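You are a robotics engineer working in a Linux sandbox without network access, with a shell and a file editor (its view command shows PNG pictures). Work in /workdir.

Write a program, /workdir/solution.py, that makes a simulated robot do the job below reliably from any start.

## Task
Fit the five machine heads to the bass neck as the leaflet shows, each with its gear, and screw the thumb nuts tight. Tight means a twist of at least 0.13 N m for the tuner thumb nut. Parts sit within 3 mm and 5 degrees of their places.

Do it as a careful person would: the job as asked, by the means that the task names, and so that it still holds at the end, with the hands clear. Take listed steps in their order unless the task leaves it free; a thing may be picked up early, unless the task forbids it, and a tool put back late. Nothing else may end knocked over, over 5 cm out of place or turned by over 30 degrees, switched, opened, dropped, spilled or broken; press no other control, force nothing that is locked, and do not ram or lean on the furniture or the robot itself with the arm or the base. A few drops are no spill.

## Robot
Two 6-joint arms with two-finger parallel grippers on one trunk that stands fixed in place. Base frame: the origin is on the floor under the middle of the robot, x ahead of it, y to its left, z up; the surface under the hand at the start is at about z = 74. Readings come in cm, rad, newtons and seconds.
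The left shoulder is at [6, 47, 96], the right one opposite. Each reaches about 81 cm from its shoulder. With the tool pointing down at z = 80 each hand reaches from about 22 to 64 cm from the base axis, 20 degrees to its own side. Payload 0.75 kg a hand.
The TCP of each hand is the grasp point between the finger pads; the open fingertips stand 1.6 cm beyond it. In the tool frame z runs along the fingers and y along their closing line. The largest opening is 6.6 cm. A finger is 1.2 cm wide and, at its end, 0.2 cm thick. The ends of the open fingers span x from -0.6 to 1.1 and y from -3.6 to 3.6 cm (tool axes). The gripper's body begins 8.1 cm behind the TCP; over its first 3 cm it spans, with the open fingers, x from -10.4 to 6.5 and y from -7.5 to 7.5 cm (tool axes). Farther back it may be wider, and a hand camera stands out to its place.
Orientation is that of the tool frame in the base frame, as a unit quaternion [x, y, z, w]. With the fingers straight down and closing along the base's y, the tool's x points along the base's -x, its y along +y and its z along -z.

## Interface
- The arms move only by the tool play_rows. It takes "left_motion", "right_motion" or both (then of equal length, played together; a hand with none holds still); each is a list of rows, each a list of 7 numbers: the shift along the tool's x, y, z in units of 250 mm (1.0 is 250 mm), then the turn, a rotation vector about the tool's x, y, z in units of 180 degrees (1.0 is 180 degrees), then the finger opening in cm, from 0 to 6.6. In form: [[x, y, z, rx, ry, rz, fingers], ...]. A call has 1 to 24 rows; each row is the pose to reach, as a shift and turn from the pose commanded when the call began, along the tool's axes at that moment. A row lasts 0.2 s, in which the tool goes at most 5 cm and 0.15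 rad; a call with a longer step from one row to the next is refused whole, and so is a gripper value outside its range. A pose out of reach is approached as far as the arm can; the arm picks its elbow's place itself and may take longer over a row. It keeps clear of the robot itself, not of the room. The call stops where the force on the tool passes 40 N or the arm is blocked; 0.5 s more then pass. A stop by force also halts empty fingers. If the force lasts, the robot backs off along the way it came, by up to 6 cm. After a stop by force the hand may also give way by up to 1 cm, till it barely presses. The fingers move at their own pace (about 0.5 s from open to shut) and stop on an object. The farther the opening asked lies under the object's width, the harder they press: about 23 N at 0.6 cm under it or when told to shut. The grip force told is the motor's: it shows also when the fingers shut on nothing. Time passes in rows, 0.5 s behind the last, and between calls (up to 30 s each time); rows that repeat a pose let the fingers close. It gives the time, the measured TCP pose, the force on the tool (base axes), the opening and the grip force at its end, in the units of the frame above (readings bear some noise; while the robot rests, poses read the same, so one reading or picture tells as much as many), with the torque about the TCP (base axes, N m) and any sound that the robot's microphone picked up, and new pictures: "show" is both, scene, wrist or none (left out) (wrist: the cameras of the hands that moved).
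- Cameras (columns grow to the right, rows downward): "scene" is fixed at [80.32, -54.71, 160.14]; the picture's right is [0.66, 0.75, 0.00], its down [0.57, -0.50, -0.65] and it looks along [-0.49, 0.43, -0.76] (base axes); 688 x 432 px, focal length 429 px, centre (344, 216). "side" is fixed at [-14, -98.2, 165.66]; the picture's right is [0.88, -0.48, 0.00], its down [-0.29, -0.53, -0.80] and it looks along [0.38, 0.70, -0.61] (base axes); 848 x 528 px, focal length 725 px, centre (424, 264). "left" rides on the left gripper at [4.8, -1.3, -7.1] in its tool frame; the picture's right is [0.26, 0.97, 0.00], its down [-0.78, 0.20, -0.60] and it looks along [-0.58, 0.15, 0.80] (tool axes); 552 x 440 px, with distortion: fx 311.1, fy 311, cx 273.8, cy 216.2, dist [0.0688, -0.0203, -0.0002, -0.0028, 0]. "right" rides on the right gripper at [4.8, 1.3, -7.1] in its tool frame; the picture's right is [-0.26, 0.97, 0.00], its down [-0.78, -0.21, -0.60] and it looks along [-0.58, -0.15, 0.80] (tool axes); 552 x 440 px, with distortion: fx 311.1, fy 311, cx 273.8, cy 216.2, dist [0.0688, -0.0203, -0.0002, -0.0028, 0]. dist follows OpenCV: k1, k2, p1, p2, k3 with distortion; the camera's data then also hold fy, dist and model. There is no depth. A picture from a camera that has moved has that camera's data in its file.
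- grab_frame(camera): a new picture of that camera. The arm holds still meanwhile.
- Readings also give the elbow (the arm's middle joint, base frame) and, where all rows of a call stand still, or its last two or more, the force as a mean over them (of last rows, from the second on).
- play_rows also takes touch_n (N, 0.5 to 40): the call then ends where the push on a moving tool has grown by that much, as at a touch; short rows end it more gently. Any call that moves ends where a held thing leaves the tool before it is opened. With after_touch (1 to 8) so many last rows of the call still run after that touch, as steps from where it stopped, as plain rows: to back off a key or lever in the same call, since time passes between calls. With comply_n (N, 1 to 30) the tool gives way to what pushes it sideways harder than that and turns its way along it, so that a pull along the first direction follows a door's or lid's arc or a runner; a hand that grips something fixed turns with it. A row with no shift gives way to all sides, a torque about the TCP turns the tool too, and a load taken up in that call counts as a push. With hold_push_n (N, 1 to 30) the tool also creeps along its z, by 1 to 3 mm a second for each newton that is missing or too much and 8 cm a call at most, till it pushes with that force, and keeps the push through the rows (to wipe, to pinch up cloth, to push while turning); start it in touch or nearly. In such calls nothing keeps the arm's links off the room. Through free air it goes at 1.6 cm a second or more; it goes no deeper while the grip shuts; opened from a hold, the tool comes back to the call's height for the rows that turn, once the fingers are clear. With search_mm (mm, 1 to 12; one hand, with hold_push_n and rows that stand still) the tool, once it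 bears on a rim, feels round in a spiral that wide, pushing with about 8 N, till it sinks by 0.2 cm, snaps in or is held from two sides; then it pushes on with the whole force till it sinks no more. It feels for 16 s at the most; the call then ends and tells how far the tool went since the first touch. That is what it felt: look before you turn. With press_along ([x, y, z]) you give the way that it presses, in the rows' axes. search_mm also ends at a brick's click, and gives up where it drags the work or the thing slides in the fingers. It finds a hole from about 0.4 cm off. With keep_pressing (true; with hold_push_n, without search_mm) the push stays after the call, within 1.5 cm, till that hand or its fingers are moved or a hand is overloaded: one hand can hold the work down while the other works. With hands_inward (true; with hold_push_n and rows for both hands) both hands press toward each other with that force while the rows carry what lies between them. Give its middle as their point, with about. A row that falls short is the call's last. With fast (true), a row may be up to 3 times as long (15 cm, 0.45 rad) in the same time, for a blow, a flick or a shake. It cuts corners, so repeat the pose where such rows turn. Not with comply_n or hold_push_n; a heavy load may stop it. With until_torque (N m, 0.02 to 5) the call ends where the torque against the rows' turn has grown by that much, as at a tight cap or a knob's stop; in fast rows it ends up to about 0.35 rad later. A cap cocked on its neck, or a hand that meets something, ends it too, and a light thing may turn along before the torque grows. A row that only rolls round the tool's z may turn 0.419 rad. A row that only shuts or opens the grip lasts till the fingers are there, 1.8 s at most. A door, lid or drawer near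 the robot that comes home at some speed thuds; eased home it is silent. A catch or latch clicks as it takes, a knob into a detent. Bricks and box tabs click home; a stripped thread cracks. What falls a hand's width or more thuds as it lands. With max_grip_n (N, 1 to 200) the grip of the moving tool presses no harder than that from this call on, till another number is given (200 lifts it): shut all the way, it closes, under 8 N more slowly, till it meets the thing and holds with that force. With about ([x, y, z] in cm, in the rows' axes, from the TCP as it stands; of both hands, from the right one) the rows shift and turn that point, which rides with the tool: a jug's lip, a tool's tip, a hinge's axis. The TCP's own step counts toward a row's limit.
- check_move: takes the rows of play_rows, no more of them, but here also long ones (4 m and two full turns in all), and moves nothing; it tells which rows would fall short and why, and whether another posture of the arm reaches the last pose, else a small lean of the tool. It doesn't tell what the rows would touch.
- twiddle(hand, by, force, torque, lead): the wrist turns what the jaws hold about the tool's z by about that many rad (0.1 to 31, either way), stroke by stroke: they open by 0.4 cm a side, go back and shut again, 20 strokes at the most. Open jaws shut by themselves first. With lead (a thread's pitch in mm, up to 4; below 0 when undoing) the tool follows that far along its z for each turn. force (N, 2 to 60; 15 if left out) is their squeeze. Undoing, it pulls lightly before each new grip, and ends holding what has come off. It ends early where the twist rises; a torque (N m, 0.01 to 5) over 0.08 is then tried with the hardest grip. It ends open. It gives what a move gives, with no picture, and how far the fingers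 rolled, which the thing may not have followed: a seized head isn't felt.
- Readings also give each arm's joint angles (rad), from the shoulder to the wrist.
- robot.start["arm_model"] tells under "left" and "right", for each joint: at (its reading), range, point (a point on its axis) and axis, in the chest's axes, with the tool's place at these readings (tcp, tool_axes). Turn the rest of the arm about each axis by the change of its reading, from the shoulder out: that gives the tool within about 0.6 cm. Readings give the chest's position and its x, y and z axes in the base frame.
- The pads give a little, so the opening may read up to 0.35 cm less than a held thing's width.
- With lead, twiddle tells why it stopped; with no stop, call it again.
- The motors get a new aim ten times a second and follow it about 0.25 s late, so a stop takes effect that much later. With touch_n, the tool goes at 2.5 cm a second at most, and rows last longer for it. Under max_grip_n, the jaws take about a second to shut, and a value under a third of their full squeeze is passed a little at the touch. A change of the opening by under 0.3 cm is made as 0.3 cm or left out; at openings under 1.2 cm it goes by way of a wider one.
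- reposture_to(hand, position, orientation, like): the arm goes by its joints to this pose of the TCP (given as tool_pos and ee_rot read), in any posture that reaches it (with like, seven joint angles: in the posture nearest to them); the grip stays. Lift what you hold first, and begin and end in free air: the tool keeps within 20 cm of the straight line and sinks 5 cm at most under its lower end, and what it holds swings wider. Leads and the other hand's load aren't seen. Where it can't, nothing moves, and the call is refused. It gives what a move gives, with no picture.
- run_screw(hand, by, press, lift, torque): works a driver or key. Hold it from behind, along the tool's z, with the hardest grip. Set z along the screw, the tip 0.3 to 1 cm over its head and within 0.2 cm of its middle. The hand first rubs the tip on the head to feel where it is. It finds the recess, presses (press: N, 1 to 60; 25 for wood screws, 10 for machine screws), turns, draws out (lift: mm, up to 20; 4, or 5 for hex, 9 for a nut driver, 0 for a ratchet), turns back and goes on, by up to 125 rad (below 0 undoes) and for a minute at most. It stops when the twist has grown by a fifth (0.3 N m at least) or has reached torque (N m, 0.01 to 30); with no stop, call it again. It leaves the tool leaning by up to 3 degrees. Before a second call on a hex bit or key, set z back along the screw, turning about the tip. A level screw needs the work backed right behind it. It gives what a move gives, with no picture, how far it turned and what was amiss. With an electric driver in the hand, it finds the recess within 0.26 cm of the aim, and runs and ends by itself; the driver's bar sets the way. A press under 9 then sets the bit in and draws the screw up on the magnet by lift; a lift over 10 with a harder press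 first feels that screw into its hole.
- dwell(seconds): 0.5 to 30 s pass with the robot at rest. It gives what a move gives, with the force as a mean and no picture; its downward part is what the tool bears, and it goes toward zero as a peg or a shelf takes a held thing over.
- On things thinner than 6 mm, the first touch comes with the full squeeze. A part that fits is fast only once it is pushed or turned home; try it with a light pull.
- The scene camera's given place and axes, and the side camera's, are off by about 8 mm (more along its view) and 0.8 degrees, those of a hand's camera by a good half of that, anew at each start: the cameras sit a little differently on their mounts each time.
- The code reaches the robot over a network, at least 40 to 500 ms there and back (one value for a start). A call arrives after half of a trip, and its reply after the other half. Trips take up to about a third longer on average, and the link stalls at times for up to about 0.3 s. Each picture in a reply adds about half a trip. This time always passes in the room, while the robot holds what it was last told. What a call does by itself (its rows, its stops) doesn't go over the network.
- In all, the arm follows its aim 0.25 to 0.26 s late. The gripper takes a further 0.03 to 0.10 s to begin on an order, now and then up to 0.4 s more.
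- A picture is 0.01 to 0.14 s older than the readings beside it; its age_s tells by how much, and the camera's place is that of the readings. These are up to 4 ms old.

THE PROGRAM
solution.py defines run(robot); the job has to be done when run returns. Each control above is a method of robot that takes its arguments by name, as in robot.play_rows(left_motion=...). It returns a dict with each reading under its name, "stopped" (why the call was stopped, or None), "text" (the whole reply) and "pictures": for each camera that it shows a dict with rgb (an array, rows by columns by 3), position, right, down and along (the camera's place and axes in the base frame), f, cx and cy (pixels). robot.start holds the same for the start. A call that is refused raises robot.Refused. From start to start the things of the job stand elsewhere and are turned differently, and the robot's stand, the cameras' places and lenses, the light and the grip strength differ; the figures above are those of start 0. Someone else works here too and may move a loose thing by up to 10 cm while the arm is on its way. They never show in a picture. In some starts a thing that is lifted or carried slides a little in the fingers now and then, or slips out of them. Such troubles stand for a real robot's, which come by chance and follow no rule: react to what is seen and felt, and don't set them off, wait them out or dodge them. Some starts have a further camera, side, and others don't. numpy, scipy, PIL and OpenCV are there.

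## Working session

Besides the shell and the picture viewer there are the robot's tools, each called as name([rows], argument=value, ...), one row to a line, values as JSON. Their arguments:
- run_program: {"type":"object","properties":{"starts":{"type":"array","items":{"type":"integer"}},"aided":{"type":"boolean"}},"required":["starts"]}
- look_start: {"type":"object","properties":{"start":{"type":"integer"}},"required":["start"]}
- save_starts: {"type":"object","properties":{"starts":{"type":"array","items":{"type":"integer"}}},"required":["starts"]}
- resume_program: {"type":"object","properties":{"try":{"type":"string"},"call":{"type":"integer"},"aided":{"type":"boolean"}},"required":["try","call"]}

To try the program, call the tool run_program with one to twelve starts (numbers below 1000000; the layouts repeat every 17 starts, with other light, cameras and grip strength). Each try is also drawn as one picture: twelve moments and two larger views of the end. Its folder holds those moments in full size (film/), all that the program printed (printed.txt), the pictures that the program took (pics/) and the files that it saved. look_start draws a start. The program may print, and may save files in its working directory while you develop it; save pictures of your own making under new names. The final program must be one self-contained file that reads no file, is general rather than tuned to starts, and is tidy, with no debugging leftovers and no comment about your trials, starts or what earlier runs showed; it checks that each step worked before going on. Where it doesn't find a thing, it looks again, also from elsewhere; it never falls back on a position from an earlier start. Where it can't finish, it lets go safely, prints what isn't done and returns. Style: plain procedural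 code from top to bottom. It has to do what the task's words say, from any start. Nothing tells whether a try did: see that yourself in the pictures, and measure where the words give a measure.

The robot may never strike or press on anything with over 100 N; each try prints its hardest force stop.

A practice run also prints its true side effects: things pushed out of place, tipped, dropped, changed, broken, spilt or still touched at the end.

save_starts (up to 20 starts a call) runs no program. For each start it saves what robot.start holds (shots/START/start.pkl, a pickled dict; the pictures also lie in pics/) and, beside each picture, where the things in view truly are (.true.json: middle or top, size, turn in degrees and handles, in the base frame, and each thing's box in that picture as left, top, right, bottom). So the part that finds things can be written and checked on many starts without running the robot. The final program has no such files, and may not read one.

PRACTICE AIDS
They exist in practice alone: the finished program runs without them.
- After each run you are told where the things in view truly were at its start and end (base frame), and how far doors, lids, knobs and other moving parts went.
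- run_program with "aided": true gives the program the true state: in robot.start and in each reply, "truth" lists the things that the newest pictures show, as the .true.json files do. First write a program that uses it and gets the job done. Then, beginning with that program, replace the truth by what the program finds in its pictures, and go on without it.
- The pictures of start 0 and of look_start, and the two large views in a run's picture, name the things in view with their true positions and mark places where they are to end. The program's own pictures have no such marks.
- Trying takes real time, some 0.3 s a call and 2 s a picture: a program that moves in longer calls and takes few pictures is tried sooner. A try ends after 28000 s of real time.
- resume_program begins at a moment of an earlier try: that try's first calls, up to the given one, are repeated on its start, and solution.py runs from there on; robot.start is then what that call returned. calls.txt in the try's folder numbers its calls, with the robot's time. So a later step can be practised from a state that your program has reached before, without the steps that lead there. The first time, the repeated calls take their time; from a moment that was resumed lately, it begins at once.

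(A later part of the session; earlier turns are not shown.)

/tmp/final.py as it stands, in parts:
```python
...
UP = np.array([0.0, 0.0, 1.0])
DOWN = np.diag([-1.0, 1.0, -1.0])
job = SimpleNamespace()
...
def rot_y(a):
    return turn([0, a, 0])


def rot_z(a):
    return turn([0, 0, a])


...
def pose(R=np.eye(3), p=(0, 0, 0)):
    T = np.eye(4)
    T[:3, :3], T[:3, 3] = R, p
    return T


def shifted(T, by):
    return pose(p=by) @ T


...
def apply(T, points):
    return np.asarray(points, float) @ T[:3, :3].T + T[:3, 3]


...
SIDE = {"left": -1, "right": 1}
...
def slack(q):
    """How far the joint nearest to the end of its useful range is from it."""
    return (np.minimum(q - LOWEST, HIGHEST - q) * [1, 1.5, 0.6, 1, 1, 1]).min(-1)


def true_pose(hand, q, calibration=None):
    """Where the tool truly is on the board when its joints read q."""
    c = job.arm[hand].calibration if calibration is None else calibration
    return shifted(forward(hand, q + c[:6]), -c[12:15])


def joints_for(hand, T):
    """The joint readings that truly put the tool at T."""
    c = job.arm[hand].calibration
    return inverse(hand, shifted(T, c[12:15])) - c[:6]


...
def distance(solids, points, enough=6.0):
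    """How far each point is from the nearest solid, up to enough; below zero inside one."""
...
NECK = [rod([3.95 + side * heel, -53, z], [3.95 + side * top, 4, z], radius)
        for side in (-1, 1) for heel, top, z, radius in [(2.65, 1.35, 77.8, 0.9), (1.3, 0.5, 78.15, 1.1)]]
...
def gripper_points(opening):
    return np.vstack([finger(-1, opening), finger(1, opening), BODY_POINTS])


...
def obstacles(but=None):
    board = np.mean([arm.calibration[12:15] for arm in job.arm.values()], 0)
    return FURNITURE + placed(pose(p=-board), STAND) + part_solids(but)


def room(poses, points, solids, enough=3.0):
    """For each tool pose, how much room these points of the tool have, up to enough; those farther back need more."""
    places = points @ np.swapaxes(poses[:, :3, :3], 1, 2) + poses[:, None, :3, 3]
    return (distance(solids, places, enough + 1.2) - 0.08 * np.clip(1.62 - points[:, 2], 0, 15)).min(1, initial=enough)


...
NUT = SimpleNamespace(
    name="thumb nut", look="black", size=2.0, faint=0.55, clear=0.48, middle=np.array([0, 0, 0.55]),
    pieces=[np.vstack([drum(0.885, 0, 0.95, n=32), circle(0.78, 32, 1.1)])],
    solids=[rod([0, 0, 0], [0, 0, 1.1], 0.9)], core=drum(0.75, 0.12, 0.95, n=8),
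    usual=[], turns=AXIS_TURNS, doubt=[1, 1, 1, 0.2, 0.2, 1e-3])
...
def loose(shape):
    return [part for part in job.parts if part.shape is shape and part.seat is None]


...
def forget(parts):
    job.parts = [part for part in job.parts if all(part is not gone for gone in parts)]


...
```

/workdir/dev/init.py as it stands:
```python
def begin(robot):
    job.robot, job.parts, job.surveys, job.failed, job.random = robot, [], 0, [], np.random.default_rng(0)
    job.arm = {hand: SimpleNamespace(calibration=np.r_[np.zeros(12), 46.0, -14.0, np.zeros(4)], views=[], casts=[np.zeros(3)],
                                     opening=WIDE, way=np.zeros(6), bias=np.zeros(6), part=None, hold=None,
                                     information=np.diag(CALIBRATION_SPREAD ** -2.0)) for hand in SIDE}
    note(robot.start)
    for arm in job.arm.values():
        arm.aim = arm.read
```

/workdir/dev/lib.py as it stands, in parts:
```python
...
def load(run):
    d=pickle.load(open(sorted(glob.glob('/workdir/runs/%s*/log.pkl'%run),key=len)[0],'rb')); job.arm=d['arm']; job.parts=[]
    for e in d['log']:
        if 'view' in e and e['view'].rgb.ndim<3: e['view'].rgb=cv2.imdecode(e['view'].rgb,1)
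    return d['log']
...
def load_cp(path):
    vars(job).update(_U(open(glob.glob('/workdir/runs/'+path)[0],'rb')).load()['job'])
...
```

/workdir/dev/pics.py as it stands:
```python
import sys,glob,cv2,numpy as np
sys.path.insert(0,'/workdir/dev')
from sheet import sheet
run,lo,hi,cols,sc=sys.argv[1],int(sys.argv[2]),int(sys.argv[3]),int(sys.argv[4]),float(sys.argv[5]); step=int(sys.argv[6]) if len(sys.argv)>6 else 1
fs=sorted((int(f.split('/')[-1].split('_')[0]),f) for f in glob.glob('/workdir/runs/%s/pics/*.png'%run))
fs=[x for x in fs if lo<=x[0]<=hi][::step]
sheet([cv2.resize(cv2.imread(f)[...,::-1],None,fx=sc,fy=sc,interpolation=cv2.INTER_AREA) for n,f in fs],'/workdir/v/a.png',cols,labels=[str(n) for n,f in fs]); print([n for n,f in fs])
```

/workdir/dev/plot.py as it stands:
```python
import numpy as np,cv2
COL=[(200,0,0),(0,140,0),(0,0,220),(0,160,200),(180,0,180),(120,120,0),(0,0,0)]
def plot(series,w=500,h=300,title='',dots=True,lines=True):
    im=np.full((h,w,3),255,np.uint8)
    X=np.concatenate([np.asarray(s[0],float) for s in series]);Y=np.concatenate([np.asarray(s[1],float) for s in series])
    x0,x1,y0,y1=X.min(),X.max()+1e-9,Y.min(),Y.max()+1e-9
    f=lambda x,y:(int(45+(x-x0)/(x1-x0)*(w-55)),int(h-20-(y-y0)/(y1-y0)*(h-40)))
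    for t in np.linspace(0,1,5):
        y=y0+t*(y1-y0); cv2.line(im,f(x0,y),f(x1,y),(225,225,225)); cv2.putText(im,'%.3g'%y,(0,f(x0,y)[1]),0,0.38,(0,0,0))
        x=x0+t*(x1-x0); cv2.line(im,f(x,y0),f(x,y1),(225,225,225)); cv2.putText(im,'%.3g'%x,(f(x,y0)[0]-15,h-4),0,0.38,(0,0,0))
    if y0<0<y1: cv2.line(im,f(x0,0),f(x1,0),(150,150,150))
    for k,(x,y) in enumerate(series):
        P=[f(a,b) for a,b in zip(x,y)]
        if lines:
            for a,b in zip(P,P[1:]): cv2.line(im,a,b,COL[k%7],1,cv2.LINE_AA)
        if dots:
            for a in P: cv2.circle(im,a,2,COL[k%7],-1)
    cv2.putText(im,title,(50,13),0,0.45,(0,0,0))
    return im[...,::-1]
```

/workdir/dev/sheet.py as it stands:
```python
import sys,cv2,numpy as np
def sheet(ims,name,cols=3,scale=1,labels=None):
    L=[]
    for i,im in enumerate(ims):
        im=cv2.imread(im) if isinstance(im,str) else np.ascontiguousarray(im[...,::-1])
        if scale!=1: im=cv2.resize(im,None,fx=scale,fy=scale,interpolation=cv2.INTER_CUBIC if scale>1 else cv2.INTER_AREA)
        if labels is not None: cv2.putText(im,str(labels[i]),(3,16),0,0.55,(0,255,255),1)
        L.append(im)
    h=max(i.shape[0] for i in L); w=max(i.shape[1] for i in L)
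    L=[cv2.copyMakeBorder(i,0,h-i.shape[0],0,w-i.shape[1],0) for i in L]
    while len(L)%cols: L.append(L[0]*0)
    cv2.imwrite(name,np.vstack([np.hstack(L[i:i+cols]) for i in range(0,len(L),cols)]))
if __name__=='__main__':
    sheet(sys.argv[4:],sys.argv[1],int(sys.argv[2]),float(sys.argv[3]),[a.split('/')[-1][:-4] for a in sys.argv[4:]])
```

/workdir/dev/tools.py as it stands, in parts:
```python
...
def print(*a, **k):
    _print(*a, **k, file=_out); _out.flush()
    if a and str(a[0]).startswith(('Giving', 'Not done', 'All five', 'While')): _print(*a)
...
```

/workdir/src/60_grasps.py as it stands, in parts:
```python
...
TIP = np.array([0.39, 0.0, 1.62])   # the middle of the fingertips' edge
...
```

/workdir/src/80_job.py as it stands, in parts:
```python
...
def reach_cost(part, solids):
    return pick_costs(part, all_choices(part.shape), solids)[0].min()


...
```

run_program(starts=[302,0,5,3])

```text
start 302: the program ran to its end; ended at 624 s after 246 calls; force stops 0; side effects: none; picture: runs/060_start302/film.png
truly, at the start (base frame, cm): machine head middle [58.4, 49.4, 75.5], turned -7.0 degrees; tuner gear middle [36.9, -6.0, 76.4], turned -90.0 degrees; machine head middle [44.8, 42.6, 76.3], turned 160.0 degrees; tuner gear middle [36.9, -11.6, 76.4], turned -90.0 degrees; machine head middle [52.2, 28.9, 77.6], turned 94.0 degrees; tuner gear middle [36.9, -17.2, 76.4], turned -90.0 degrees; machine head middle [43.8, 54.3, 75.2], turned 22.0 degrees; tuner gear middle [36.9, -22.8, 76.4], turned -90.0 degrees; machine head middle [34.4, 27.8, 76.5], turned 58.0 degrees; tuner gear middle [36.9, -28.4, 76.4], turned -90.0 degrees; tuner thumb nut middle [56.0, -7.9, 75.8], turned 78.0 degrees; tuner thumb nut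 middle [31.6, 2.8, 75.8], turned -145.0 degrees; tuner thumb nut middle [27.3, -19.5, 75.8], turned -148.0 degrees; tuner thumb nut middle [53.8, -0.9, 75.8], turned 148.0 degrees; tuner thumb nut middle [27.9, -28.9, 75.8], turned -15.0 degrees; bass neck middle [46.8, -15.9, 77.9], turned -90.0 degrees
truly, at the end (base frame, cm): machine head middle [58.5, 49.3, 75.2], turned 11.0 degrees; tuner gear middle [36.9, -6.0, 76.4], turned -90.0 degrees; machine head middle [44.8, 42.6, 76.3], turned 160.0 degrees; tuner gear middle [36.9, -11.6, 76.4], turned -90.0 degrees; machine head middle [52.2, 28.9, 77.6], turned 94.0 degrees; tuner gear middle [36.9, -17.2, 76.4], turned -90.0 degrees; machine head middle [43.8, 54.3, 75.2], turned 22.0 degrees; tuner gear middle [36.9, -22.8, 76.4], turned -90.0 degrees; machine head middle [34.4, 27.8, 76.5], turned 58.0 degrees; tuner gear middle [36.9, -28.4, 76.4], turned -90.0 degrees; tuner thumb nut middle [56.0, -7.9, 75.8], turned 78.0 degrees; tuner thumb nut middle [51.0, -0.1, 75.8], turned -35.0 degrees; tuner thumb nut middle [50.3, -6.8, 75.8], turned 159.0 degrees; tuner thumb nut middle [29.5, -10.4, 75.8], turned -146.0 degrees; tuner thumb nut middle [27.9, -28.9, 75.8], turned -15.0 degrees; bass neck middle [46.8, -15.9, 77.9], turned -90.0 degrees

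start 0: the program ran to its end; ended at 567 s after 261 calls; force stops 6, the hardest at 40 N; side effects: none; picture: runs/060_start0/film.png
truly, at the start (base frame, cm): machine head middle [43.2, 39.9, 75.2], turned 135.0 degrees; tuner gear middle [36.9, -21.0, 76.4], turned -90.0 degrees; machine head middle [50.1, 26.8, 76.5], turned 110.0 degrees; tuner gear middle [36.9, -26.6, 76.4], turned -90.0 degrees; machine head middle [34.9, 2.4, 76.5], turned -120.0 degrees; tuner gear middle [36.9, -32.2, 76.4], turned -90.0 degrees; machine head middle [34.3, 33.2, 75.6], turned -36.0 degrees; tuner gear middle [36.9, -37.8, 76.4], turned -90.0 degrees; machine head middle [37.0, 16.7, 76.5], turned 176.0 degrees; tuner gear middle [36.9, -43.4, 76.4], turned -90.0 degrees; tuner thumb nut middle [36.4, -9.4, 75.8], turned -165.0 degrees; tuner thumb nut middle [53.8, -21.8, 75.8], turned 47.0 degrees; tuner thumb nut middle [29.3, -8.7, 75.8], turned 109.0 degrees; tuner thumb nut middle [43.0, -35.1, 75.8], turned -118.0 degrees; tuner thumb nut middle [43.1, -48.1, 75.8], turned -50.0 degrees; neck work board middle [43.1, -17.5, 76.3], turned -90.0 degrees
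truly, at the end (base frame, cm): machine head middle [43.2, 39.9, 75.2], turned 135.0 degrees; tuner gear middle [36.9, -21.0, 76.4], turned -90.0 degrees; machine head middle [50.1, 26.8, 76.5], turned 110.0 degrees; tuner gear middle [36.9, -26.6, 76.4], turned -90.0 degrees; machine head middle [34.9, 2.4, 76.5], turned -120.0 degrees; tuner gear middle [36.9, -32.2, 76.4], turned -90.0 degrees; machine head middle [34.3, 33.3, 75.6], turned -36.0 degrees; tuner gear middle [36.9, -37.8, 76.4], turned -90.0 degrees; machine head middle [37.1, 16.7, 76.5], turned 176.0 degrees; tuner gear middle [36.9, -43.4, 76.4], turned -90.0 degrees; tuner thumb nut middle [51.1, -14.8, 75.8], turned 171.0 degrees; tuner thumb nut middle [29.7, -25.3, 75.8], turned -163.0 degrees; tuner thumb nut middle [29.3, -8.7, 75.8], turned 109.0 degrees; tuner thumb nut middle [43.0, -35.1, 75.8], turned -118.0 degrees; tuner thumb nut middle [43.1, -48.1, 75.8], turned -50.0 degrees; neck work board middle [43.1, -17.5, 76.3], turned -90.0 degrees

start 5: the program ran to its end; ended at 446 s after 207 calls; force stops 0; side effects: none; picture: runs/060_start5/film.png
truly, at the start (base frame, cm): machine head middle [50.9, 43.9, 75.1], turned -163.0 degrees; tuner gear middle [31.9, -16.0, 76.4], turned -90.0 degrees; machine head middle [36.8, 23.4, 76.5], turned -111.0 degrees; tuner gear middle [31.9, -21.6, 76.4], turned -90.0 degrees; machine head middle [48.3, 23.0, 77.8], turned 135.0 degrees; tuner gear middle [31.9, -27.2, 76.4], turned -90.0 degrees; machine head middle [33.2, 47.3, 75.2], turned 74.0 degrees; tuner gear middle [31.9, -32.8, 76.4], turned -90.0 degrees; machine head middle [22.3, 6.4, 75.8], turned -121.0 degrees; tuner gear middle [31.9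, -38.4, 76.4], turned -90.0 degrees; tuner thumb nut middle [27.0, -5.8, 75.8], turned 24.0 degrees; tuner thumb nut middle [36.9, -22.9, 75.8], turned -174.0 degrees; tuner thumb nut middle [47.4, -12.4, 75.8], turned -123.0 degrees; tuner thumb nut middle [26.4, -14.4, 75.8], turned 69.0 degrees; tuner thumb nut middle [28.0, -40.3, 75.8], turned -95.0 degrees; neck work board middle [38.1, -12.5, 76.3], turned -90.0 degrees
truly, at the end (base frame, cm): machine head middle [50.9, 43.9, 75.1], turned -163.0 degrees; tuner gear middle [31.9, -16.0, 76.4], turned -90.0 degrees; machine head middle [36.8, 23.4, 76.5], turned -111.0 degrees; tuner gear middle [31.9, -21.6, 76.4], turned -90.0 degrees; machine head middle [47.3, 23.2, 78.0], turned 90.0 degrees; tuner gear middle [31.9, -27.2, 76.4], turned -90.0 degrees; machine head middle [33.2, 47.3, 75.2], turned 74.0 degrees; tuner gear middle [31.9, -32.8, 76.4], turned -90.0 degrees; machine head middle [22.3, 6.4, 75.8], turned -121.0 degrees; tuner gear middle [31.9, -38.4, 76.4], turned -90.0 degrees; tuner thumb nut middle [27.0, -5.8, 75.8], turned 24.0 degrees; tuner thumb nut middle [24.4, -14.7, 75.8], turned -95.0 degrees; tuner thumb nut middle [24.6, -20.4, 75.8], turned 57.0 degrees; tuner thumb nut middle [28.0, -40.3, 75.8], turned -95.0 degrees; neck work board middle [38.1, -12.5, 76.3], turned -90.0 degrees; bass neck middle [41.8, -25.9, 77.9], turned -90.0 degrees

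start 3: the program ran to its end; ended at 575 s after 272 calls; force stops 6, the hardest at 45 N; side effects: none; picture: runs/060_start3/film.png
truly, at the start (base frame, cm): machine head middle [60.0, 33.4, 75.1], turned -103.0 degrees; tuner gear middle [41.9, -26.0, 76.4], turned -90.0 degrees; machine head middle [57.4, 18.2, 77.9], turned -90.0 degrees; tuner gear middle [41.9, -31.6, 76.4], turned -90.0 degrees; machine head middle [57.4, 11.0, 77.9], turned -90.0 degrees; tuner gear middle [41.9, -37.2, 76.4], turned -90.0 degrees; machine head middle [39.3, 35.9, 75.2], turned 49.0 degrees; tuner gear middle [41.9, -42.8, 76.4], turned -90.0 degrees; machine head middle [35.9, -10.2, 76.5], turned -151.0 degrees; tuner gear middle [41.9, -48.4, 76.4], turned -90.0 degrees; tuner thumb nut middle [59.7, -29.1, 75.8], turned -138.0 degrees; tuner thumb nut middle [47.6, -28.2, 75.8], turned 107.0 degrees; tuner thumb nut middle [42.2, -17.8, 75.8], turned -64.0 degrees; tuner thumb nut middle [35.7, -45.7, 75.8], turned 98.0 degrees; tuner thumb nut middle [29.5, -39.0, 74.5], turned 41.0 degrees; neck work board middle [48.1, -22.5, 76.3], turned -90.0 degrees
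truly, at the end (base frame, cm): machine head middle [60.0, 33.4, 75.1], turned -103.0 degrees; tuner gear middle [41.9, -26.0, 76.4], turned -90.0 degrees; machine head middle [57.4, 18.3, 77.9], turned -90.0 degrees; tuner gear middle [41.9, -31.6, 76.4], turned -90.0 degrees; machine head middle [57.4, 11.1, 77.9], turned -90.0 degrees; tuner gear middle [41.9, -37.2, 76.4], turned -90.0 degrees; machine head middle [39.3, 35.9, 75.2], turned 49.0 degrees; tuner gear middle [41.9, -42.8, 76.4], turned -90.0 degrees; machine head middle [35.9, -10.1, 76.5], turned -151.0 degrees; tuner gear middle [41.9, -48.4, 76.4], turned -90.0 degrees; tuner thumb nut middle [59.7, -29.1, 75.8], turned -138.0 degrees; tuner thumb nut middle [34.9, -0.6, 75.8], turned 113.0 degrees; tuner thumb nut middle [42.2, -17.8, 75.8], turned -64.0 degrees; tuner thumb nut middle [56.0, -19.8, 75.8], turned -12.0 degrees; tuner thumb nut middle [29.5, -39.0, 74.5], turned 41.0 degrees; neck work board middle [48.1, -22.5, 76.3], turned -90.0 degrees
```

```bash
cd /workdir; for r in runs/060_*; do echo == $r; grep -E "DROP|NUT AT|DRAG|FREED|NO WAY|drag|Trying|BUG|Error|END|And then" $r/out.txt | cut -c1-210; done
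```

```text
== runs/060_start0
DROP 77.3 top right
NUT AT [ 7.88  2.65 75.86] [ 0. -0.  1.] q 0.85289586 cost 2.9479882201976917
Trying again: the right hand was stopped: stopped in row 9 (right hand): the force on the tool passed its limit at 40 N (the readings are from after the stop); the commanded pose is now the measured one
NUT AT [ 7.9   2.66 75.88] [0. 0. 1.] q 0.83028084 cost 3.6001556768985132
Trying again: the right hand was stopped: stopped in row 5 (right hand): the force on the tool passed its limit at 40 N (the readings are from after the stop); the commanded pose is now the measured one
NUT AT [ 7.9   2.68 75.86] [0. 0. 1.] q 0.82976824 cost 4.281772782695377
Trying again: the right hand was stopped: stopped in row 9 (right hand): the force on the tool passed its limit at 40 N (the readings are from after the stop); the commanded pose is now the measured one
NUT AT [ 7.9   2.67 75.85] [-0.  0.  1.] q 0.8286211 cost 4.988482562539767
Trying again: the right hand was stopped: stopped in row 9 (right hand): the force on the tool passed its limit at 40 N (the readings are from after the stop); the commanded pose is now the measured one
NUT AT [ 7.92  2.67 75.86] [0. 0. 1.] q 0.824829 cost 5.667660556928503
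Trying again: the right hand was stopped: stopped in row 7 (right hand): the force on the tool passed its limit at 40 N (the readings are from after the stop); the commanded pose is now the measured one
NUT AT [ 7.92  2.67 75.85] [0. 0. 1.] q 0.8246366 cost 6.369394645437688
Trying again: the right hand was stopped: stopped in row 9 (right hand): the force on the tool passed its limit at 40 N (the readings are from after the stop); the commanded pose is now the measured one
DROP 76.4 top right
NUT AT [ 7.15 -4.69 75.88] [0. 0. 1.] q 0.83643013 cost inf
DRAG 221 0.2 -3.82 right from [ 7.15 -4.69 75.88] axis [0. 0. 1.] fingers [ 0.  0. -1.] by [ 1.5 -3.7  0. ]
225 t501 r drag at [ 7.22 -4.69 78.04] F [3.8 0.3 9.7] M [-0.1   0.22  0.07] w 0.00 g 16 miss [-0.03  0.02  0.29] [-0.  -0.3  0. ] 
227 t505 r drag at [ 8.65 -8.38 77.65] F [1.9 1.4 2.5] M [-0.11 -0.01 -0.11] w 0.00 g 16 miss [-0.13  0.02 -0.1 ] [ 0.2 -0.  -0.1] 
229 t508 r drag at [ 8.67 -8.37 79.22] F [ 2.2  1.1 -5. ] M [-0.02 -0.14 -0.1 ] w 0.00 g 17 miss [-0.11  0.04  0.17] [ 0.4 -0.3 -0.1] 
Trying again: no thumb nut lies where one was seen
NUT AT [ 7.18 -4.7  75.85] [-0.  0.  1.] q 0.848025 cost 2.1977933602268003
FREED
END 261 566.7
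== runs/060_start3
DROP 77.3 top right
NUT AT [ 7.9   2.63 75.85] [0. 0. 1.] q 0.77471054 cost 3.4203586358554303
Trying again: the right hand was stopped: stopped in row 3 (right hand): the force on the tool passed its limit at 40 N (the readings are from after the stop); the commanded pose is now the measured one
NUT AT [ 7.9   2.66 75.85] [-0.  0.  1.] q 0.79643035 cost 4.049010697035743
Trying again: the right hand was stopped: stopped in row 8 (right hand): the force on the tool passed its limit at 42 N (the readings are from after the stop); the commanded pose is now the measured one
NUT AT [ 7.91  2.66 75.85] [-0.  0.  1.] q 0.7899811 cost 4.763361074853461
Trying again: the right hand was stopped: stopped in row 7 (right hand): the force on the tool passed its limit at 40 N (the readings are from after the stop); the commanded pose is now the measured one
NUT AT [ 7.93  2.65 75.85] [-0.  0.  1.] q 0.83053553 cost 5.48359679718727
Trying again: the right hand was stopped: stopped in row 8 (right hand): the force on the tool passed its limit at 45 N (the readings are from after the stop); the commanded pose is now the measured one
NUT AT [ 7.92  2.66 75.85] [0. 0. 1.] q 0.8294731 cost 6.170423827787685
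Trying again: the right hand was stopped: stopped in row 8 (right hand): the force on the tool passed its limit at 40 N (the readings are from after the stop); the commanded pose is now the measured one
NUT AT [ 7.91  2.66 75.85] [-0.  0.  1.] q 0.83326 cost 6.845635863921289
Trying again: the right hand was stopped: stopped in row 8 (right hand): the force on the tool passed its limit at 40 N (the readings are from after the stop); the commanded pose is now the measured one
DROP 76.4 top right
NUT AT [ 7.1  -4.41 75.85] [-0.  0.  1.] q 0.8896897 cost inf
DRAG 229 0.2 -3.71 right from [ 7.1  -4.41 75.85] axis [-0.  0.  1.] fingers [ 0.  0. -1.] by [ 1.5 -3.7  0. ]
234 t492 r drag at [ 7.33 -5.18 77.96] F [-4.2 -0.4  6. ] M [-0.04 -0.12  0.15] w 0.00 g 26 miss [-0.01  0.01  0.24] [ 0.2  0.1 -0.2] 
236 t496 r drag at [ 8.75 -9.   77.61] F [-12.4  -3.1   2.5] M [ 0.09 -0.08 -0.16] w 0.00 g 26 miss [-0.12 -0.11 -0.11] [ 0.1  0.5 -0.2] 
238 t499 r drag at [ 8.71 -8.96 79.02] F [ 2.  -0.1 -5.6] M [-0.01 -0.14 -0.04] w 0.00 g 26 miss [-0.16 -0.07  0.  ] [0.  0.4 0.1] 
Trying again: no thumb nut lies where one was seen
NUT AT [ 7.19 -4.61 75.85] [-0.  0.  1.] q 0.85524756 cost 2.1774903279773206
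FREED
END 272 575.0
== runs/060_start302
DROP 77.3 top right
NUT AT [ 7.85  2.43 75.85] [-0.  0.  1.] q 0.871993 cost inf
DRAG 106 0.4 -0.76 right from [ 7.85  2.43 75.85] axis [-0.  0.  1.] fingers [ 0.29  0.5  -0.82] by [2.8 2.8 0. ]
113 t309 r drag at [ 8.27  2.49 78.54] F [-0.9 -2.2  6.2] M [-0.11  0.2   0.09] w 0.00 g 26 miss [0.29 0.07 0.59] [ 0.5 -0.7  0. ] 
115 t314 r drag at [10.83  5.   77.59] F [-14.9 -15.5   3. ] M [ 0.1  -0.13  0.04] w 0.00 g 26 miss [ 0.02 -0.25 -0.35] [-0.2  0.2 -0.2] 
117 t317 r drag at [10.84  5.04 78.85] F [-0.1 -1.3 -5.6] M [ 0.08 -0.12  0.02] w 0.00 g 26 miss [ 0.04 -0.21 -0.4 ] [-0.6  0.3 -0.3] 
NUT AT [10.71  1.58 75.85] [-0.  0.  1.] q 0.82758856 cost 0.9347605995763226
FREED
DROP 76.7 top right
NUT AT [ 7.19 -4.31 75.85] [-0.  0.  1.] q 0.8426784 cost inf
DRAG 174 0.2 -3.33 right from [ 7.19 -4.31 75.85] axis [-0.  0.  1.] fingers [ 0.  0. -1.] by [ 1.5 -3.7  0. ]
180 t461 r drag at [ 7.68 -5.09 78.05] F [-0.1 -1.1  5.1] M [-0.08  0.07  0.05] w 0.00 g 26 miss [0.25 0.01 0.33] [ 0.2 -0.4  0.1] 
182 t465 r drag at [ 9.05 -8.83 77.95] F [16.8 14.  -4.3] M [-0.09  0.08 -0.08] w 0.00 g 26 miss [ 0.1  -0.04  0.23] [ 0.1 -0.3  0. ] 
184 t468 r drag at [ 8.97 -8.87 79.25] F [ 3.9  2.9 -4.6] M [-0.04 -0.04  0.05] w 0.00 g 26 miss [ 0.02 -0.08  0.23] [ 0. -0.  0.] 
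Trying again: no thumb nut lies where one was seen
NUT AT [ 7.18 -4.29 75.85] [-0.  0.  1.] q 0.8460969 cost inf
DRAG 199 0.2 -2.89 right from [ 7.18 -4.29 75.85] axis [-0.  0.  1.] fingers [ 0.  0. -1.] by [ 1.5 -3.7  0. ]
206 t529 r drag at [ 7.47 -4.1  78.29] F [13.8 12.4 -2.1] M [-0.16  0.04  0.04] w 0.00 g 24 miss [0.19 0.21 0.57] [ 0.3 -0.2  0.1] 
208 t534 r drag at [ 8.62 -8.11 77.9 ] F [17.5 16.1 -3.3] M [-0.12  0.07 -0.09] w 0.00 g 24 miss [-0.19 -0.1   0.18] [-0.  -0.   0.2] 
210 t537 r drag at [ 8.57 -8.22 79.02] F [-2.6 -0.8 -4.6] M [ 0.13 -0.11  0.1 ] w 0.00 g 24 miss [-0.24 -0.21 -0.  ] [-0.1  0.1 -0.1] 
Trying again: no thumb nut lies where one was seen
NUT AT [ 7.19 -4.31 75.85] [-0.  0.  1.] q 0.8740363 cost inf
DRAG 225 0.2 -2.65 right from [ 7.19 -4.31 75.85] axis [-0.  0.  1.] fingers [ 0.  0. -1.] by [ 1.5 -3.7  0. ]
233 t594 r drag at [ 7.48 -4.93 78.06] F [-16.  -13.6   6.8] M [ 0.03 -0.07 -0.07] w 0.00 g 26 miss [0.05 0.17 0.33] [ 0.3 -0.2  0.3] 
235 t599 r drag at [ 8.7  -8.75 77.77] F [16.9 15.  -5.4] M [-0.14  0.09 -0.07] w 0.00 g 25 miss [-0.26  0.04  0.05] [ 0.3 -0.   0.3] 
237 t602 r drag at [ 8.67 -8.8  78.99] F [-3.4 -1.3 -4.2] M [ 0.08 -0.12  0.03] w 0.00 g 25 miss [-0.29 -0.01 -0.03] [0.2 0.1 0.2] 
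Trying again: no thumb nut lies where one was seen
END 246 624.3
== runs/060_start5
DROP 77.3 top right
NUT AT [ 7.92  2.52 75.86] [0. 0. 1.] q 0.8405113 cost 3.5158222026083736
Trying again: the fingers missed the thumb nut
NUT AT [ 7.46  2.5  75.85] [-0. -0.  1.] q 0.81589824 cost inf
DRAG 123 0.2 -2.96 right from [ 7.46  2.5  75.85] axis [-0. -0.  1.] fingers [ 0.    0.3  -0.96] by [2.8 2.8 0. ]
127 t295 r drag at [ 7.5   2.49 77.95] F [-4.3 -3.8  3.3] M [-0.15  0.11 -0.01] w 0.00 g 22 miss [0.12 0.17 0.3 ] [ 0.6 -0.3 -0. ] 
129 t300 r drag at [10.07  5.03 77.63] F [-10.4  -9.5   2.2] M [ 0.09 -0.09  0.07] w 0.00 g 21 miss [-0.14 -0.13 -0.02] [-0.2 -0.1  0. ] 
131 t303 r drag at [10.17  4.99 78.73] F [ 0.5 -0.6 -4.8] M [ 0.09 -0.09  0.06] w 0.00 g 21 miss [-0.04 -0.17 -0.22] [-0.2  0.  -0.1] 
NUT AT [ 9.29  0.11 75.85] [-0.  0.  1.] q 0.8078122 cost 1.1253148066616072
FREED
DROP 76.4 top right
NUT AT [ 7.23 -4.44 75.85] [-0.  0.  1.] q 0.846907 cost 2.0393883932856824
FREED
END 207 445.4
```

```bash
cd /workdir && sed -n '/DROP 77.3/,/DROP 76.4/p' runs/060_start0/out.txt | cut -c1-220 | head -30; cat > dev/t_corner.py <<'E'
exec(open('/workdir/dev/lib.py').read())
for run in ('060_start0','060_start3'):
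    L=load(run); ims=[]
    for i,e in enumerate(L):
        if e['tag']=='follow' and e['stopped']:
            T=true_pose(e['hand'],e['q']); G=true_pose(e['hand'],e['path'][-1]); T0=true_pose(e['hand'],e['q0'])
            pts=gripper_points(2.45); d=distance(NECK,apply(T,pts)); k=d.argmin()
            print(run,e['n'],'tip0',apply(T0,TIP).round(2),'tip',apply(T,TIP).round(2),'goal',apply(G,TIP).round(2),'z',T[:3,2].round(2),'y',T[:3,1].round(2),'F',e['force'],'near',d[k].round(2),apply(T,pts[k]).round(1))
E
python3 dev/t_corner.py; python3 dev/pics.py 060_start0 96 125 4 0.7 1
```

```text
DROP 77.3 top right
   last look q 0.88 [-0.03  0.    0.  ] 0.0
   last look q 0.87 [-0.02  0.01  0.  ] 0.0
88 t220 r at part at [-6.26  7.45 77.54] F [0.5 0.2 3.2] M [-0.12  0.09 -0.04] w 2.44 g 0 miss [0.09 0.04 0.07] [0.3 0.1 0.2] 
89 t221 r shut at [-6.25  7.49 77.54] F [3.6 0.9 6.2] M [-0.13  0.14  0.05] w 1.59 g 23 miss [0.1  0.08 0.07] [0.4 0.  0.1] 
   hold n 34 share 1.00 like 0.89 w 1.59 [ 0.03 -0.02  0.  ] [-0.2 -3.7  0. ]
94 t230 r lower 0.50 got [0.09 0.07 0.5 ] at [ 7.89  1.93 79.49] F [2.3 0.2 3.9] M [-0.07  0.13 -0.06] w 1.59 g 23 
95 t231 r lower 0.00 got [0.24 0.01 0.07] at [ 8.    1.86 79.06] F [8.4 3.7 2.6] M [-0.04  0.17 -0.1 ] w 1.59 g 22 
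NUT AT [ 7.88  2.65 75.86] [ 0. -0.  1.] q 0.85289586 cost 2.9479882201976917
   last look q 0.64 [ 0.04  0.03 -0.  ] 0.0
   last look q 0.61 [ 0.   -0.04 -0.  ] 0.0
  ! 112 play_rows right joints allow a turn about the tool's z of: [5.236, -0.698] | stops so far: 1, the hardest at 40 N | stopped in row 9 (right hand): the force on the tool passed its limit at 40 N (the readings are 
Trying again: the right hand was stopped: stopped in row 9 (right hand): the force on the tool passed its limit at 40 N (the readings are from after the stop); the commanded pose is now the measured one
NUT AT [ 7.9   2.66 75.88] [0. 0. 1.] q 0.83028084 cost 3.6001556768985132
   last look q 0.68 [ 0. -0. -0.] 0.0
   last look q 0.60 [ 0.03  0.02 -0.  ] 0.0
  ! 128 play_rows right joints allow a turn about the tool's z of: [5.236, -0.698] | stops so far: 2, the hardest at 40 N | stopped in row 5 (right hand): the force on the tool passed its limit at 40 N (the readings are 
Trying again: the right hand was stopped: stopped in row 5 (right hand): the force on the tool passed its limit at 40 N (the readings are from after the stop); the commanded pose is now the measured one
NUT AT [ 7.9   2.68 75.86] [0. 0. 1.] q 0.82976824 cost 4.281772782695377
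   last look q 0.63 [ 0.02 -0.   -0.  ] 0.0
   last look q 0.62 [-0.01  0.01 -0.  ] 0.0
  ! 143 play_rows right joints allow a turn about the tool's z of: [5.236, -0.698] | stops so far: 3, the hardest at 40 N | stopped in row 9 (right hand): the force on the tool passed its limit at 40 N (the readings are 
Trying again: the right hand was stopped: stopped in row 9 (right hand): the force on the tool passed its limit at 40 N (the readings are from after the stop); the commanded pose is now the measured one
NUT AT [ 7.9   2.67 75.85] [-0.  0.  1.] q 0.8286211 cost 4.988482562539767
   last look q 0.64 [-0.    0.03 -0.  ] 0.0
   last look q 0.60 [ 0.03 -0.03 -0.  ] 0.0
  ! 158 play_rows right joints allow a turn about the tool's z of: [5.236, -0.698] | stops so far: 4, the hardest at 40 N | stopped in row 9 (right hand): the force on the tool passed its limit at 40 N (the readings are 
Trying again: the right hand was stopped: stopped in row 9 (right hand): the force on the tool passed its limit at 40 N (the readings are from after the stop); the commanded pose is now the measured one
NUT AT [ 7.92  2.67 75.86] [0. 0. 1.] q 0.824829 cost 5.667660556928503
   last look q 0.65 [ 0.02  0.01 -0.  ] 0.0
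060_start0 112 tip0 [ 8.4   2.38 78.08] tip [ 8.45  2.73 78.11] goal [ 7.9   2.65 76.  ] z [-0.15  0.07 -0.99] y [-0.35 -0.94 -0.01] F [ 0.   0.6 -0.1] near 0.12 [ 7.5  1.6 78.2]
060_start0 128 tip0 [ 8.3   2.74 78.07] tip [ 8.25  2.68 78.07] goal [ 7.91  2.68 76.01] z [-0.16  0.07 -0.99] y [-0.34 -0.94 -0.01] F [-0.9 -2.2  4.1] near 0.06 [ 7.3  1.5 78.1]
060_start0 143 tip0 [ 8.39  2.62 78.08] tip [ 8.34  2.58 78.09] goal [ 7.9   2.69 75.99] z [-0.15  0.07 -0.99] y [-0.35 -0.94 -0.01] F [-3.1 -2.9  0.9] near 0.06 [ 7.4  1.4 78.2]
060_start0 158 tip0 [ 8.29  2.75 78.07] tip [ 8.23  2.7  78.08] goal [ 7.91  2.68 75.99] z [-0.15  0.07 -0.99] y [-0.34 -0.94 -0.01] F [-1.9 -3.2  2.5] near 0.07 [ 7.3  1.6 78.1]
060_start0 174 tip0 [ 8.46  2.67 78.07] tip [ 8.42  2.63 78.08] goal [ 7.89  2.67 76.  ] z [-0.15  0.07 -0.99] y [-0.35 -0.94 -0.01] F [-1.9 -0.8  3.2] near 0.04 [ 7.5  1.5 78.1]
060_start0 189 tip0 [ 8.32  2.63 78.09] tip [ 8.27  2.58 78.1 ] goal [ 7.9   2.68 75.99] z [-0.15  0.07 -0.99] y [-0.35 -0.94 -0.01] F [-2.7 -1.9  3.1] near 0.07 [ 7.3  1.4 78.2]
060_start3 117 tip0 [ 8.47  2.7  77.95] tip [ 8.4   2.65 78.01] goal [ 7.89  2.66 75.99] z [-0.15  0.07 -0.99] y [-0.35 -0.94 -0.01] F [-1.7 -0.4  2.5] near 0.01 [ 7.4  1.5 78.1]
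060_start3 133 tip0 [ 8.31  2.69 77.99] tip [ 8.28  2.67 78.06] goal [ 7.9   2.69 75.99] z [-0.15  0.07 -0.99] y [-0.34 -0.94 -0.01] F [ 5.2  2.6 -0.4] near 0.04 [ 7.3  1.5 78.1]
060_start3 149 tip0 [ 8.4   2.64 77.99] tip [ 8.35  2.6  78.03] goal [ 7.92  2.65 75.99] z [-0.15  0.07 -0.99] y [-0.35 -0.94 -0.01] F [-3.9 -1.2  0.9] near -0.01 [ 7.4  1.5 78.1]
060_start3 165 tip0 [ 8.38  2.72 78.  ] tip [ 8.32  2.65 78.06] goal [ 7.94  2.67 75.99] z [-0.15  0.07 -0.99] y [-0.34 -0.94 -0.01] F [-4.4 -1.9  0.9] near 0.03 [ 7.4  1.5 78.1]
060_start3 181 tip0 [ 8.38  2.7  77.97] tip [ 8.31  2.65 78.02] goal [ 7.88  2.67 75.99] z [-0.14  0.07 -0.99] y [-0.35 -0.94 -0.01] F [1.8 1.  2.5] near 0.01 [ 7.4  1.5 78.1]
060_start3 197 tip0 [ 8.44  2.71 77.98] tip [ 8.5   2.75 77.98] goal [ 7.95  2.68 75.99] z [-0.14  0.07 -0.99] y [-0.34 -0.94 -0.01] F [ 1.8  0.3 -0.4] near 0.11 [ 7.5  1.6 78. ]
[97, 101, 103, 107, 109, 117, 125]
```

View /workdir/v/a.png

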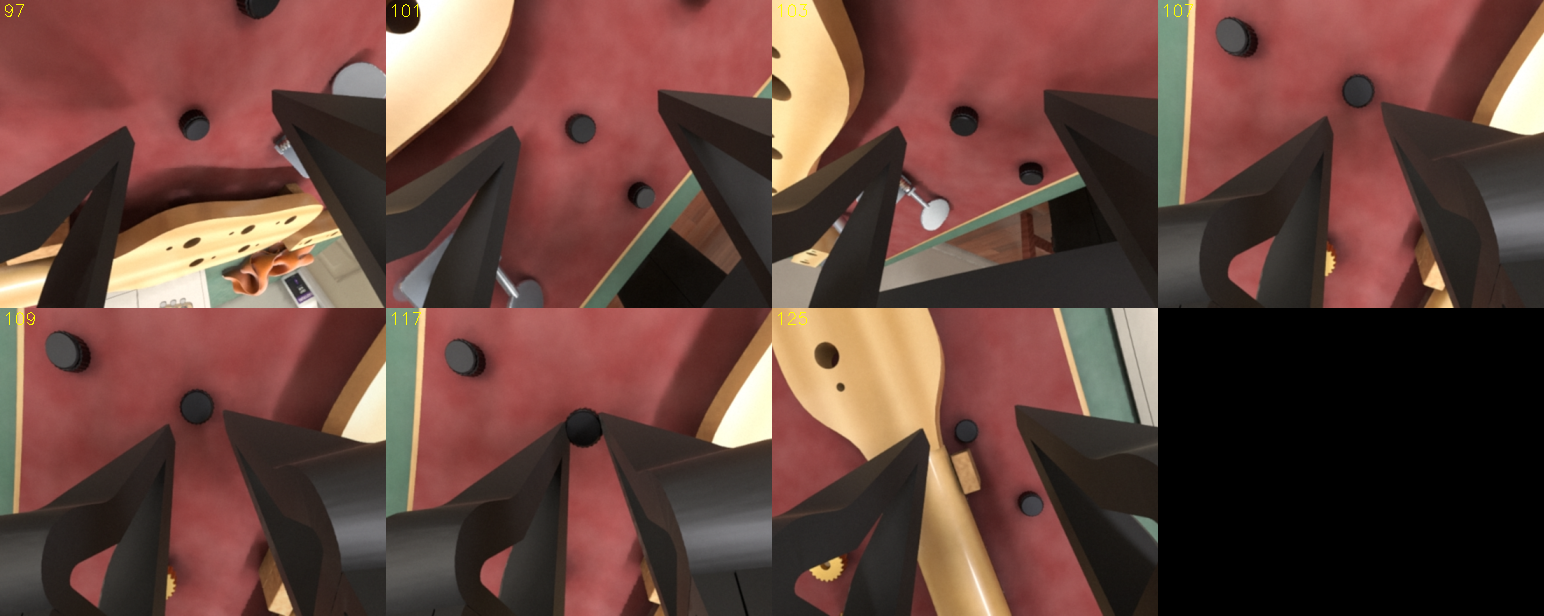

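```bash
cd /workdir && cat > dev/t_rand.py <<'E'
exec(open('/workdir/dev/lib.py').read())
load_cp('050_start17/cp_brass.pkl'); forget(loose(NUT)); job.failed=[]; job.robot=SimpleNamespace(n=0)
B0={h:a.calibration[12:15].copy() for h,a in job.arm.items()}
lie=lambda x,y,a: (lambda R: pose(R,np.array([x,y,76.17])-R@NUT.middle))(rot_z(a)@rot_y(np.pi/2))
rng=np.random.default_rng(0)
def hooks(part,n,opening):
    """one finger's inner face stands behind the part; the tip reaches 0.3 below its top"""
    pts=apply(part.T,np.vstack(part.shape.pieces)); top=pts[:,2].max(); mid=apply(part.T,part.shape.middle)
    bearing,lean,tilt,aside=rng.uniform(-np.pi,np.pi,n),rng.uniform(-1,1,n),rng.uniform(-0.5,0.6,n),rng.uniform(-0.3,0.3,n)
    R=Rotation.from_euler('ZXY',np.stack([bearing,tilt,lean],1)).as_matrix()@DOWN
    way=np.stack([-np.sin(bearing),np.cos(bearing),0*bearing],1)
    return R,way,top,mid,pts,aside,lean,tilt
for dx,dy in eval(sys.argv[1]):
  for h,a in job.arm.items(): a.calibration[12:15]=B0[h]+[dx,dy,0]
  print('BOARD',dx,dy)
  for name,T in [('corner lying',lie(7.5,2.6,0)),('corner up 7.9',pose(p=[7.9,2.66,75.3])),('corner up',pose(p=[7.5,2.6,75.3])),('neck up',pose(p=[7.15,-4.4,75.3])),('neck lying',lie(7,-5,0)),('edge up',pose(p=[9.2,12.5,75.3])),('edge lying',lie(9.2,12.5,np.pi/2)),('near corner up',pose(p=[0.4,2.6,75.3]))]:
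    p=SimpleNamespace(shape=NUT,T=T,seat=None); t=time.time(); out=[]
    for opening in (0,3.0):
        R,way,top,mid,pts,aside,lean,tilt=hooks(p,20000,opening)
        back=((pts-mid)@-way.T).max(0)+0.15+0.2*(opening==0)
        side=np.cross(way,UP)
        edge=0.51*np.sign(lean)
        corner=np.stack([TIP[0]-edge,np.full(len(R),-opening/2),np.full(len(R),TIP[2])],1)
        c2=corner+np.stack([2*edge,0*edge,0*edge],1)
        corner=np.where((np.einsum('nij,nj->ni',R,corner)[:,2]<np.einsum('nij,nj->ni',R,c2)[:,2])[:,None],corner,c2)
        at=mid*[1,1,0]-back[:,None]*way+aside[:,None]*side+(top-0.35)*UP
        P=np.tile(np.eye(4),(len(R),1,1)); P[:,:3,:3]=R; P[:,:3,3]=at-np.einsum('nij,nj->ni',R,corner)
        ok=np.zeros(len(P),bool)
        for h in SIDE: ok|=slack(joints_for(h,P))>0.01
        k=np.flatnonzero(ok)
        ch=np.array([distance(obstacles()[2:],mid+s*way[k],3.0) for s in range(5)])
        k=k[(ch.min(0)>np.minimum(ch[0]-0.3,1.0))]
        G=gripper_points(opening)
        r=room(P[k],G,obstacles(),0.6)
        good=k[r>-0.1]; rr=r[r>-0.1]
        rs=np.min([room(shifted(P[good],0*UP)+np.pad((s*way[good])[:,:,None],((0,0),(0,1),(3,0))),G,obstacles(),0.6) for s in (0,1,2,3)],0) if len(good) else []
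        best=good[np.argsort(-np.array(rs))[:1]] if len(good) else []
        out.append('op %.0f: n %d best %s %s'%(opening,(np.array(rs)>0).sum(),np.round(np.max(rs),2) if len(good) else None,[(way[b][:2].round(1).tolist(),round(lean[b],1),round(tilt[b],1)) for b in best]))
    print('%-15s'%name,np.round(reach_cost(p,obstacles()),1),' | '.join(out),'%.1fs'%(time.time()-t))
E
(python3 dev/t_rand.py "[(0,15),(0,0)]" > /tmp/a.txt 2>&1 & python3 dev/t_rand.py "[(5,0),(10,5)]" > /tmp/b.txt 2>&1; wait); cat /tmp/a.txt /tmp/b.txt | sed 's/np.float64//g'
```

```text
BOARD 0 15
corner lying    inf op 0: n 0 best -0.6 [([-0.7, 0.7], (-0.5), (0.3))] | op 3: n 0 best None [] 3.4s
corner up 7.9   inf op 0: n 0 best -0.62 [([-0.7, 0.7], (-0.4), (0.2))] | op 3: n 0 best None [] 4.1s
corner up       inf op 0: n 0 best -0.88 [([-0.8, 0.6], (-0.3), (-0.2))] | op 3: n 0 best None [] 4.0s
neck up         inf op 0: n 0 best -0.51 [([-0.2, -1.0], (0.0), (-0.1))] | op 3: n 0 best -0.06 [([0.1, -1.0], (0.0), (-0.0))] 4.4s
neck lying      inf op 0: n 1 best 0.01 [([0.1, -1.0], (0.0), (-0.2))] | op 3: n 0 best -0.02 [([0.1, -1.0], (0.1), (-0.1))] 2.4s
edge up         inf op 0: n 0 best None [] | op 3: n 0 best None [] 5.8s
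edge lying      inf op 0: n 0 best None [] | op 3: n 0 best None [] 5.4s
near corner up  2.9 op 0: n 0 best -0.08 [([-0.9, -0.5], (-0.1), (-0.4))] | op 3: n 0 best None [] 5.8s
BOARD 0 0
corner lying    inf op 0: n 0 best -0.61 [([-0.7, 0.7], (-0.5), (0.3))] | op 3: n 0 best None [] 3.6s
corner up 7.9   2.9 op 0: n 0 best -0.72 [([-0.9, 0.5], (-0.1), (-0.0))] | op 3: n 0 best -2.1 [([0.7, -0.7], (0.1), (-0.3))] 4.9s
corner up       inf op 0: n 0 best -0.73 [([-0.8, 0.5], (-0.1), (-0.0))] | op 3: n 0 best None [] 3.7s
neck up         inf op 0: n 0 best -0.07 [([0.1, -1.0], (0.0), (-0.0))] | op 3: n 0 best -0.04 [([0.1, -1.0], (0.0), (-0.1))] 4.4s
neck lying      2.4 op 0: n 0 best -0.03 [([0.1, -1.0], (0.0), (0.1))] | op 3: n 0 best -0.14 [([-0.1, -1.0], (0.0), (0.3))] 2.7s
edge up         inf op 0: n 0 best None [] | op 3: n 0 best None [] 4.3s
edge lying      inf op 0: n 0 best None [] | op 3: n 0 best None [] 3.3s
near corner up  2.9 op 0: n 1 best 0.01 [([-0.8, -0.5], (0.4), (-0.5))] | op 3: n 0 best -0.8 [([0.4, 0.9], (0.0), (0.6))] 4.4s
BOARD 5 0
corner lying    inf op 0: n 0 best -0.6 [([-0.7, 0.7], (-0.5), (0.3))] | op 3: n 0 best None [] 2.8s
corner up 7.9   inf op 0: n 0 best -0.62 [([-0.7, 0.7], (-0.4), (0.2))] | op 3: n 0 best None [] 3.8s
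corner up       inf op 0: n 0 best -0.81 [([-0.8, 0.6], (-0.1), (-0.0))] | op 3: n 0 best None [] 3.9s
neck up         inf op 0: n 0 best -0.2 [([-0.0, -1.0], (0.0), (0.2))] | op 3: n 0 best -0.06 [([0.1, -1.0], (0.0), (-0.0))] 4.1s
neck lying      2.8 op 0: n 1 best 0.01 [([0.1, -1.0], (0.0), (-0.2))] | op 3: n 0 best -0.01 [([0.0, -1.0], (0.0), (0.1))] 2.4s
edge up         inf op 0: n 0 best None [] | op 3: n 0 best None [] 3.1s
edge lying      inf op 0: n 0 best -0.89 [([-0.8, 0.5], (-0.6), (0.1))] | op 3: n 0 best None [] 3.0s
near corner up  2.9 op 0: n 0 best -0.08 [([-0.9, -0.5], (-0.1), (-0.4))] | op 3: n 0 best None [] 5.3s
BOARD 10 5
corner lying    inf op 0: n 0 best -0.61 [([-0.7, 0.7], (-0.5), (0.3))] | op 3: n 0 best None [] 1.4s
corner up 7.9   inf op 0: n 0 best None [] | op 3: n 0 best None [] 1.7s
corner up       inf op 0: n 0 best None [] | op 3: n 0 best None [] 1.8s
neck up         inf op 0: n 0 best -0.89 [([-0.9, 0.4], (-0.3), (0.0))] | op 3: n 0 best None [] 2.3s
neck lying      inf op 0: n 0 best -0.34 [([-0.1, -1.0], (0.1), (-0.2))] | op 3: n 0 best None [] 1.5s
edge up         inf op 0: n 0 best None [] | op 3: n 0 best None [] 1.0s
edge lying      inf op 0: n 0 best None [] | op 3: n 0 best None [] 1.0s
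near corner up  2.9 op 0: n 1 best 0.01 [([-0.8, -0.5], (0.4), (-0.5))] | op 3: n 0 best -0.8 [([0.4, 0.9], (0.0), (0.6))] 3.4s
```

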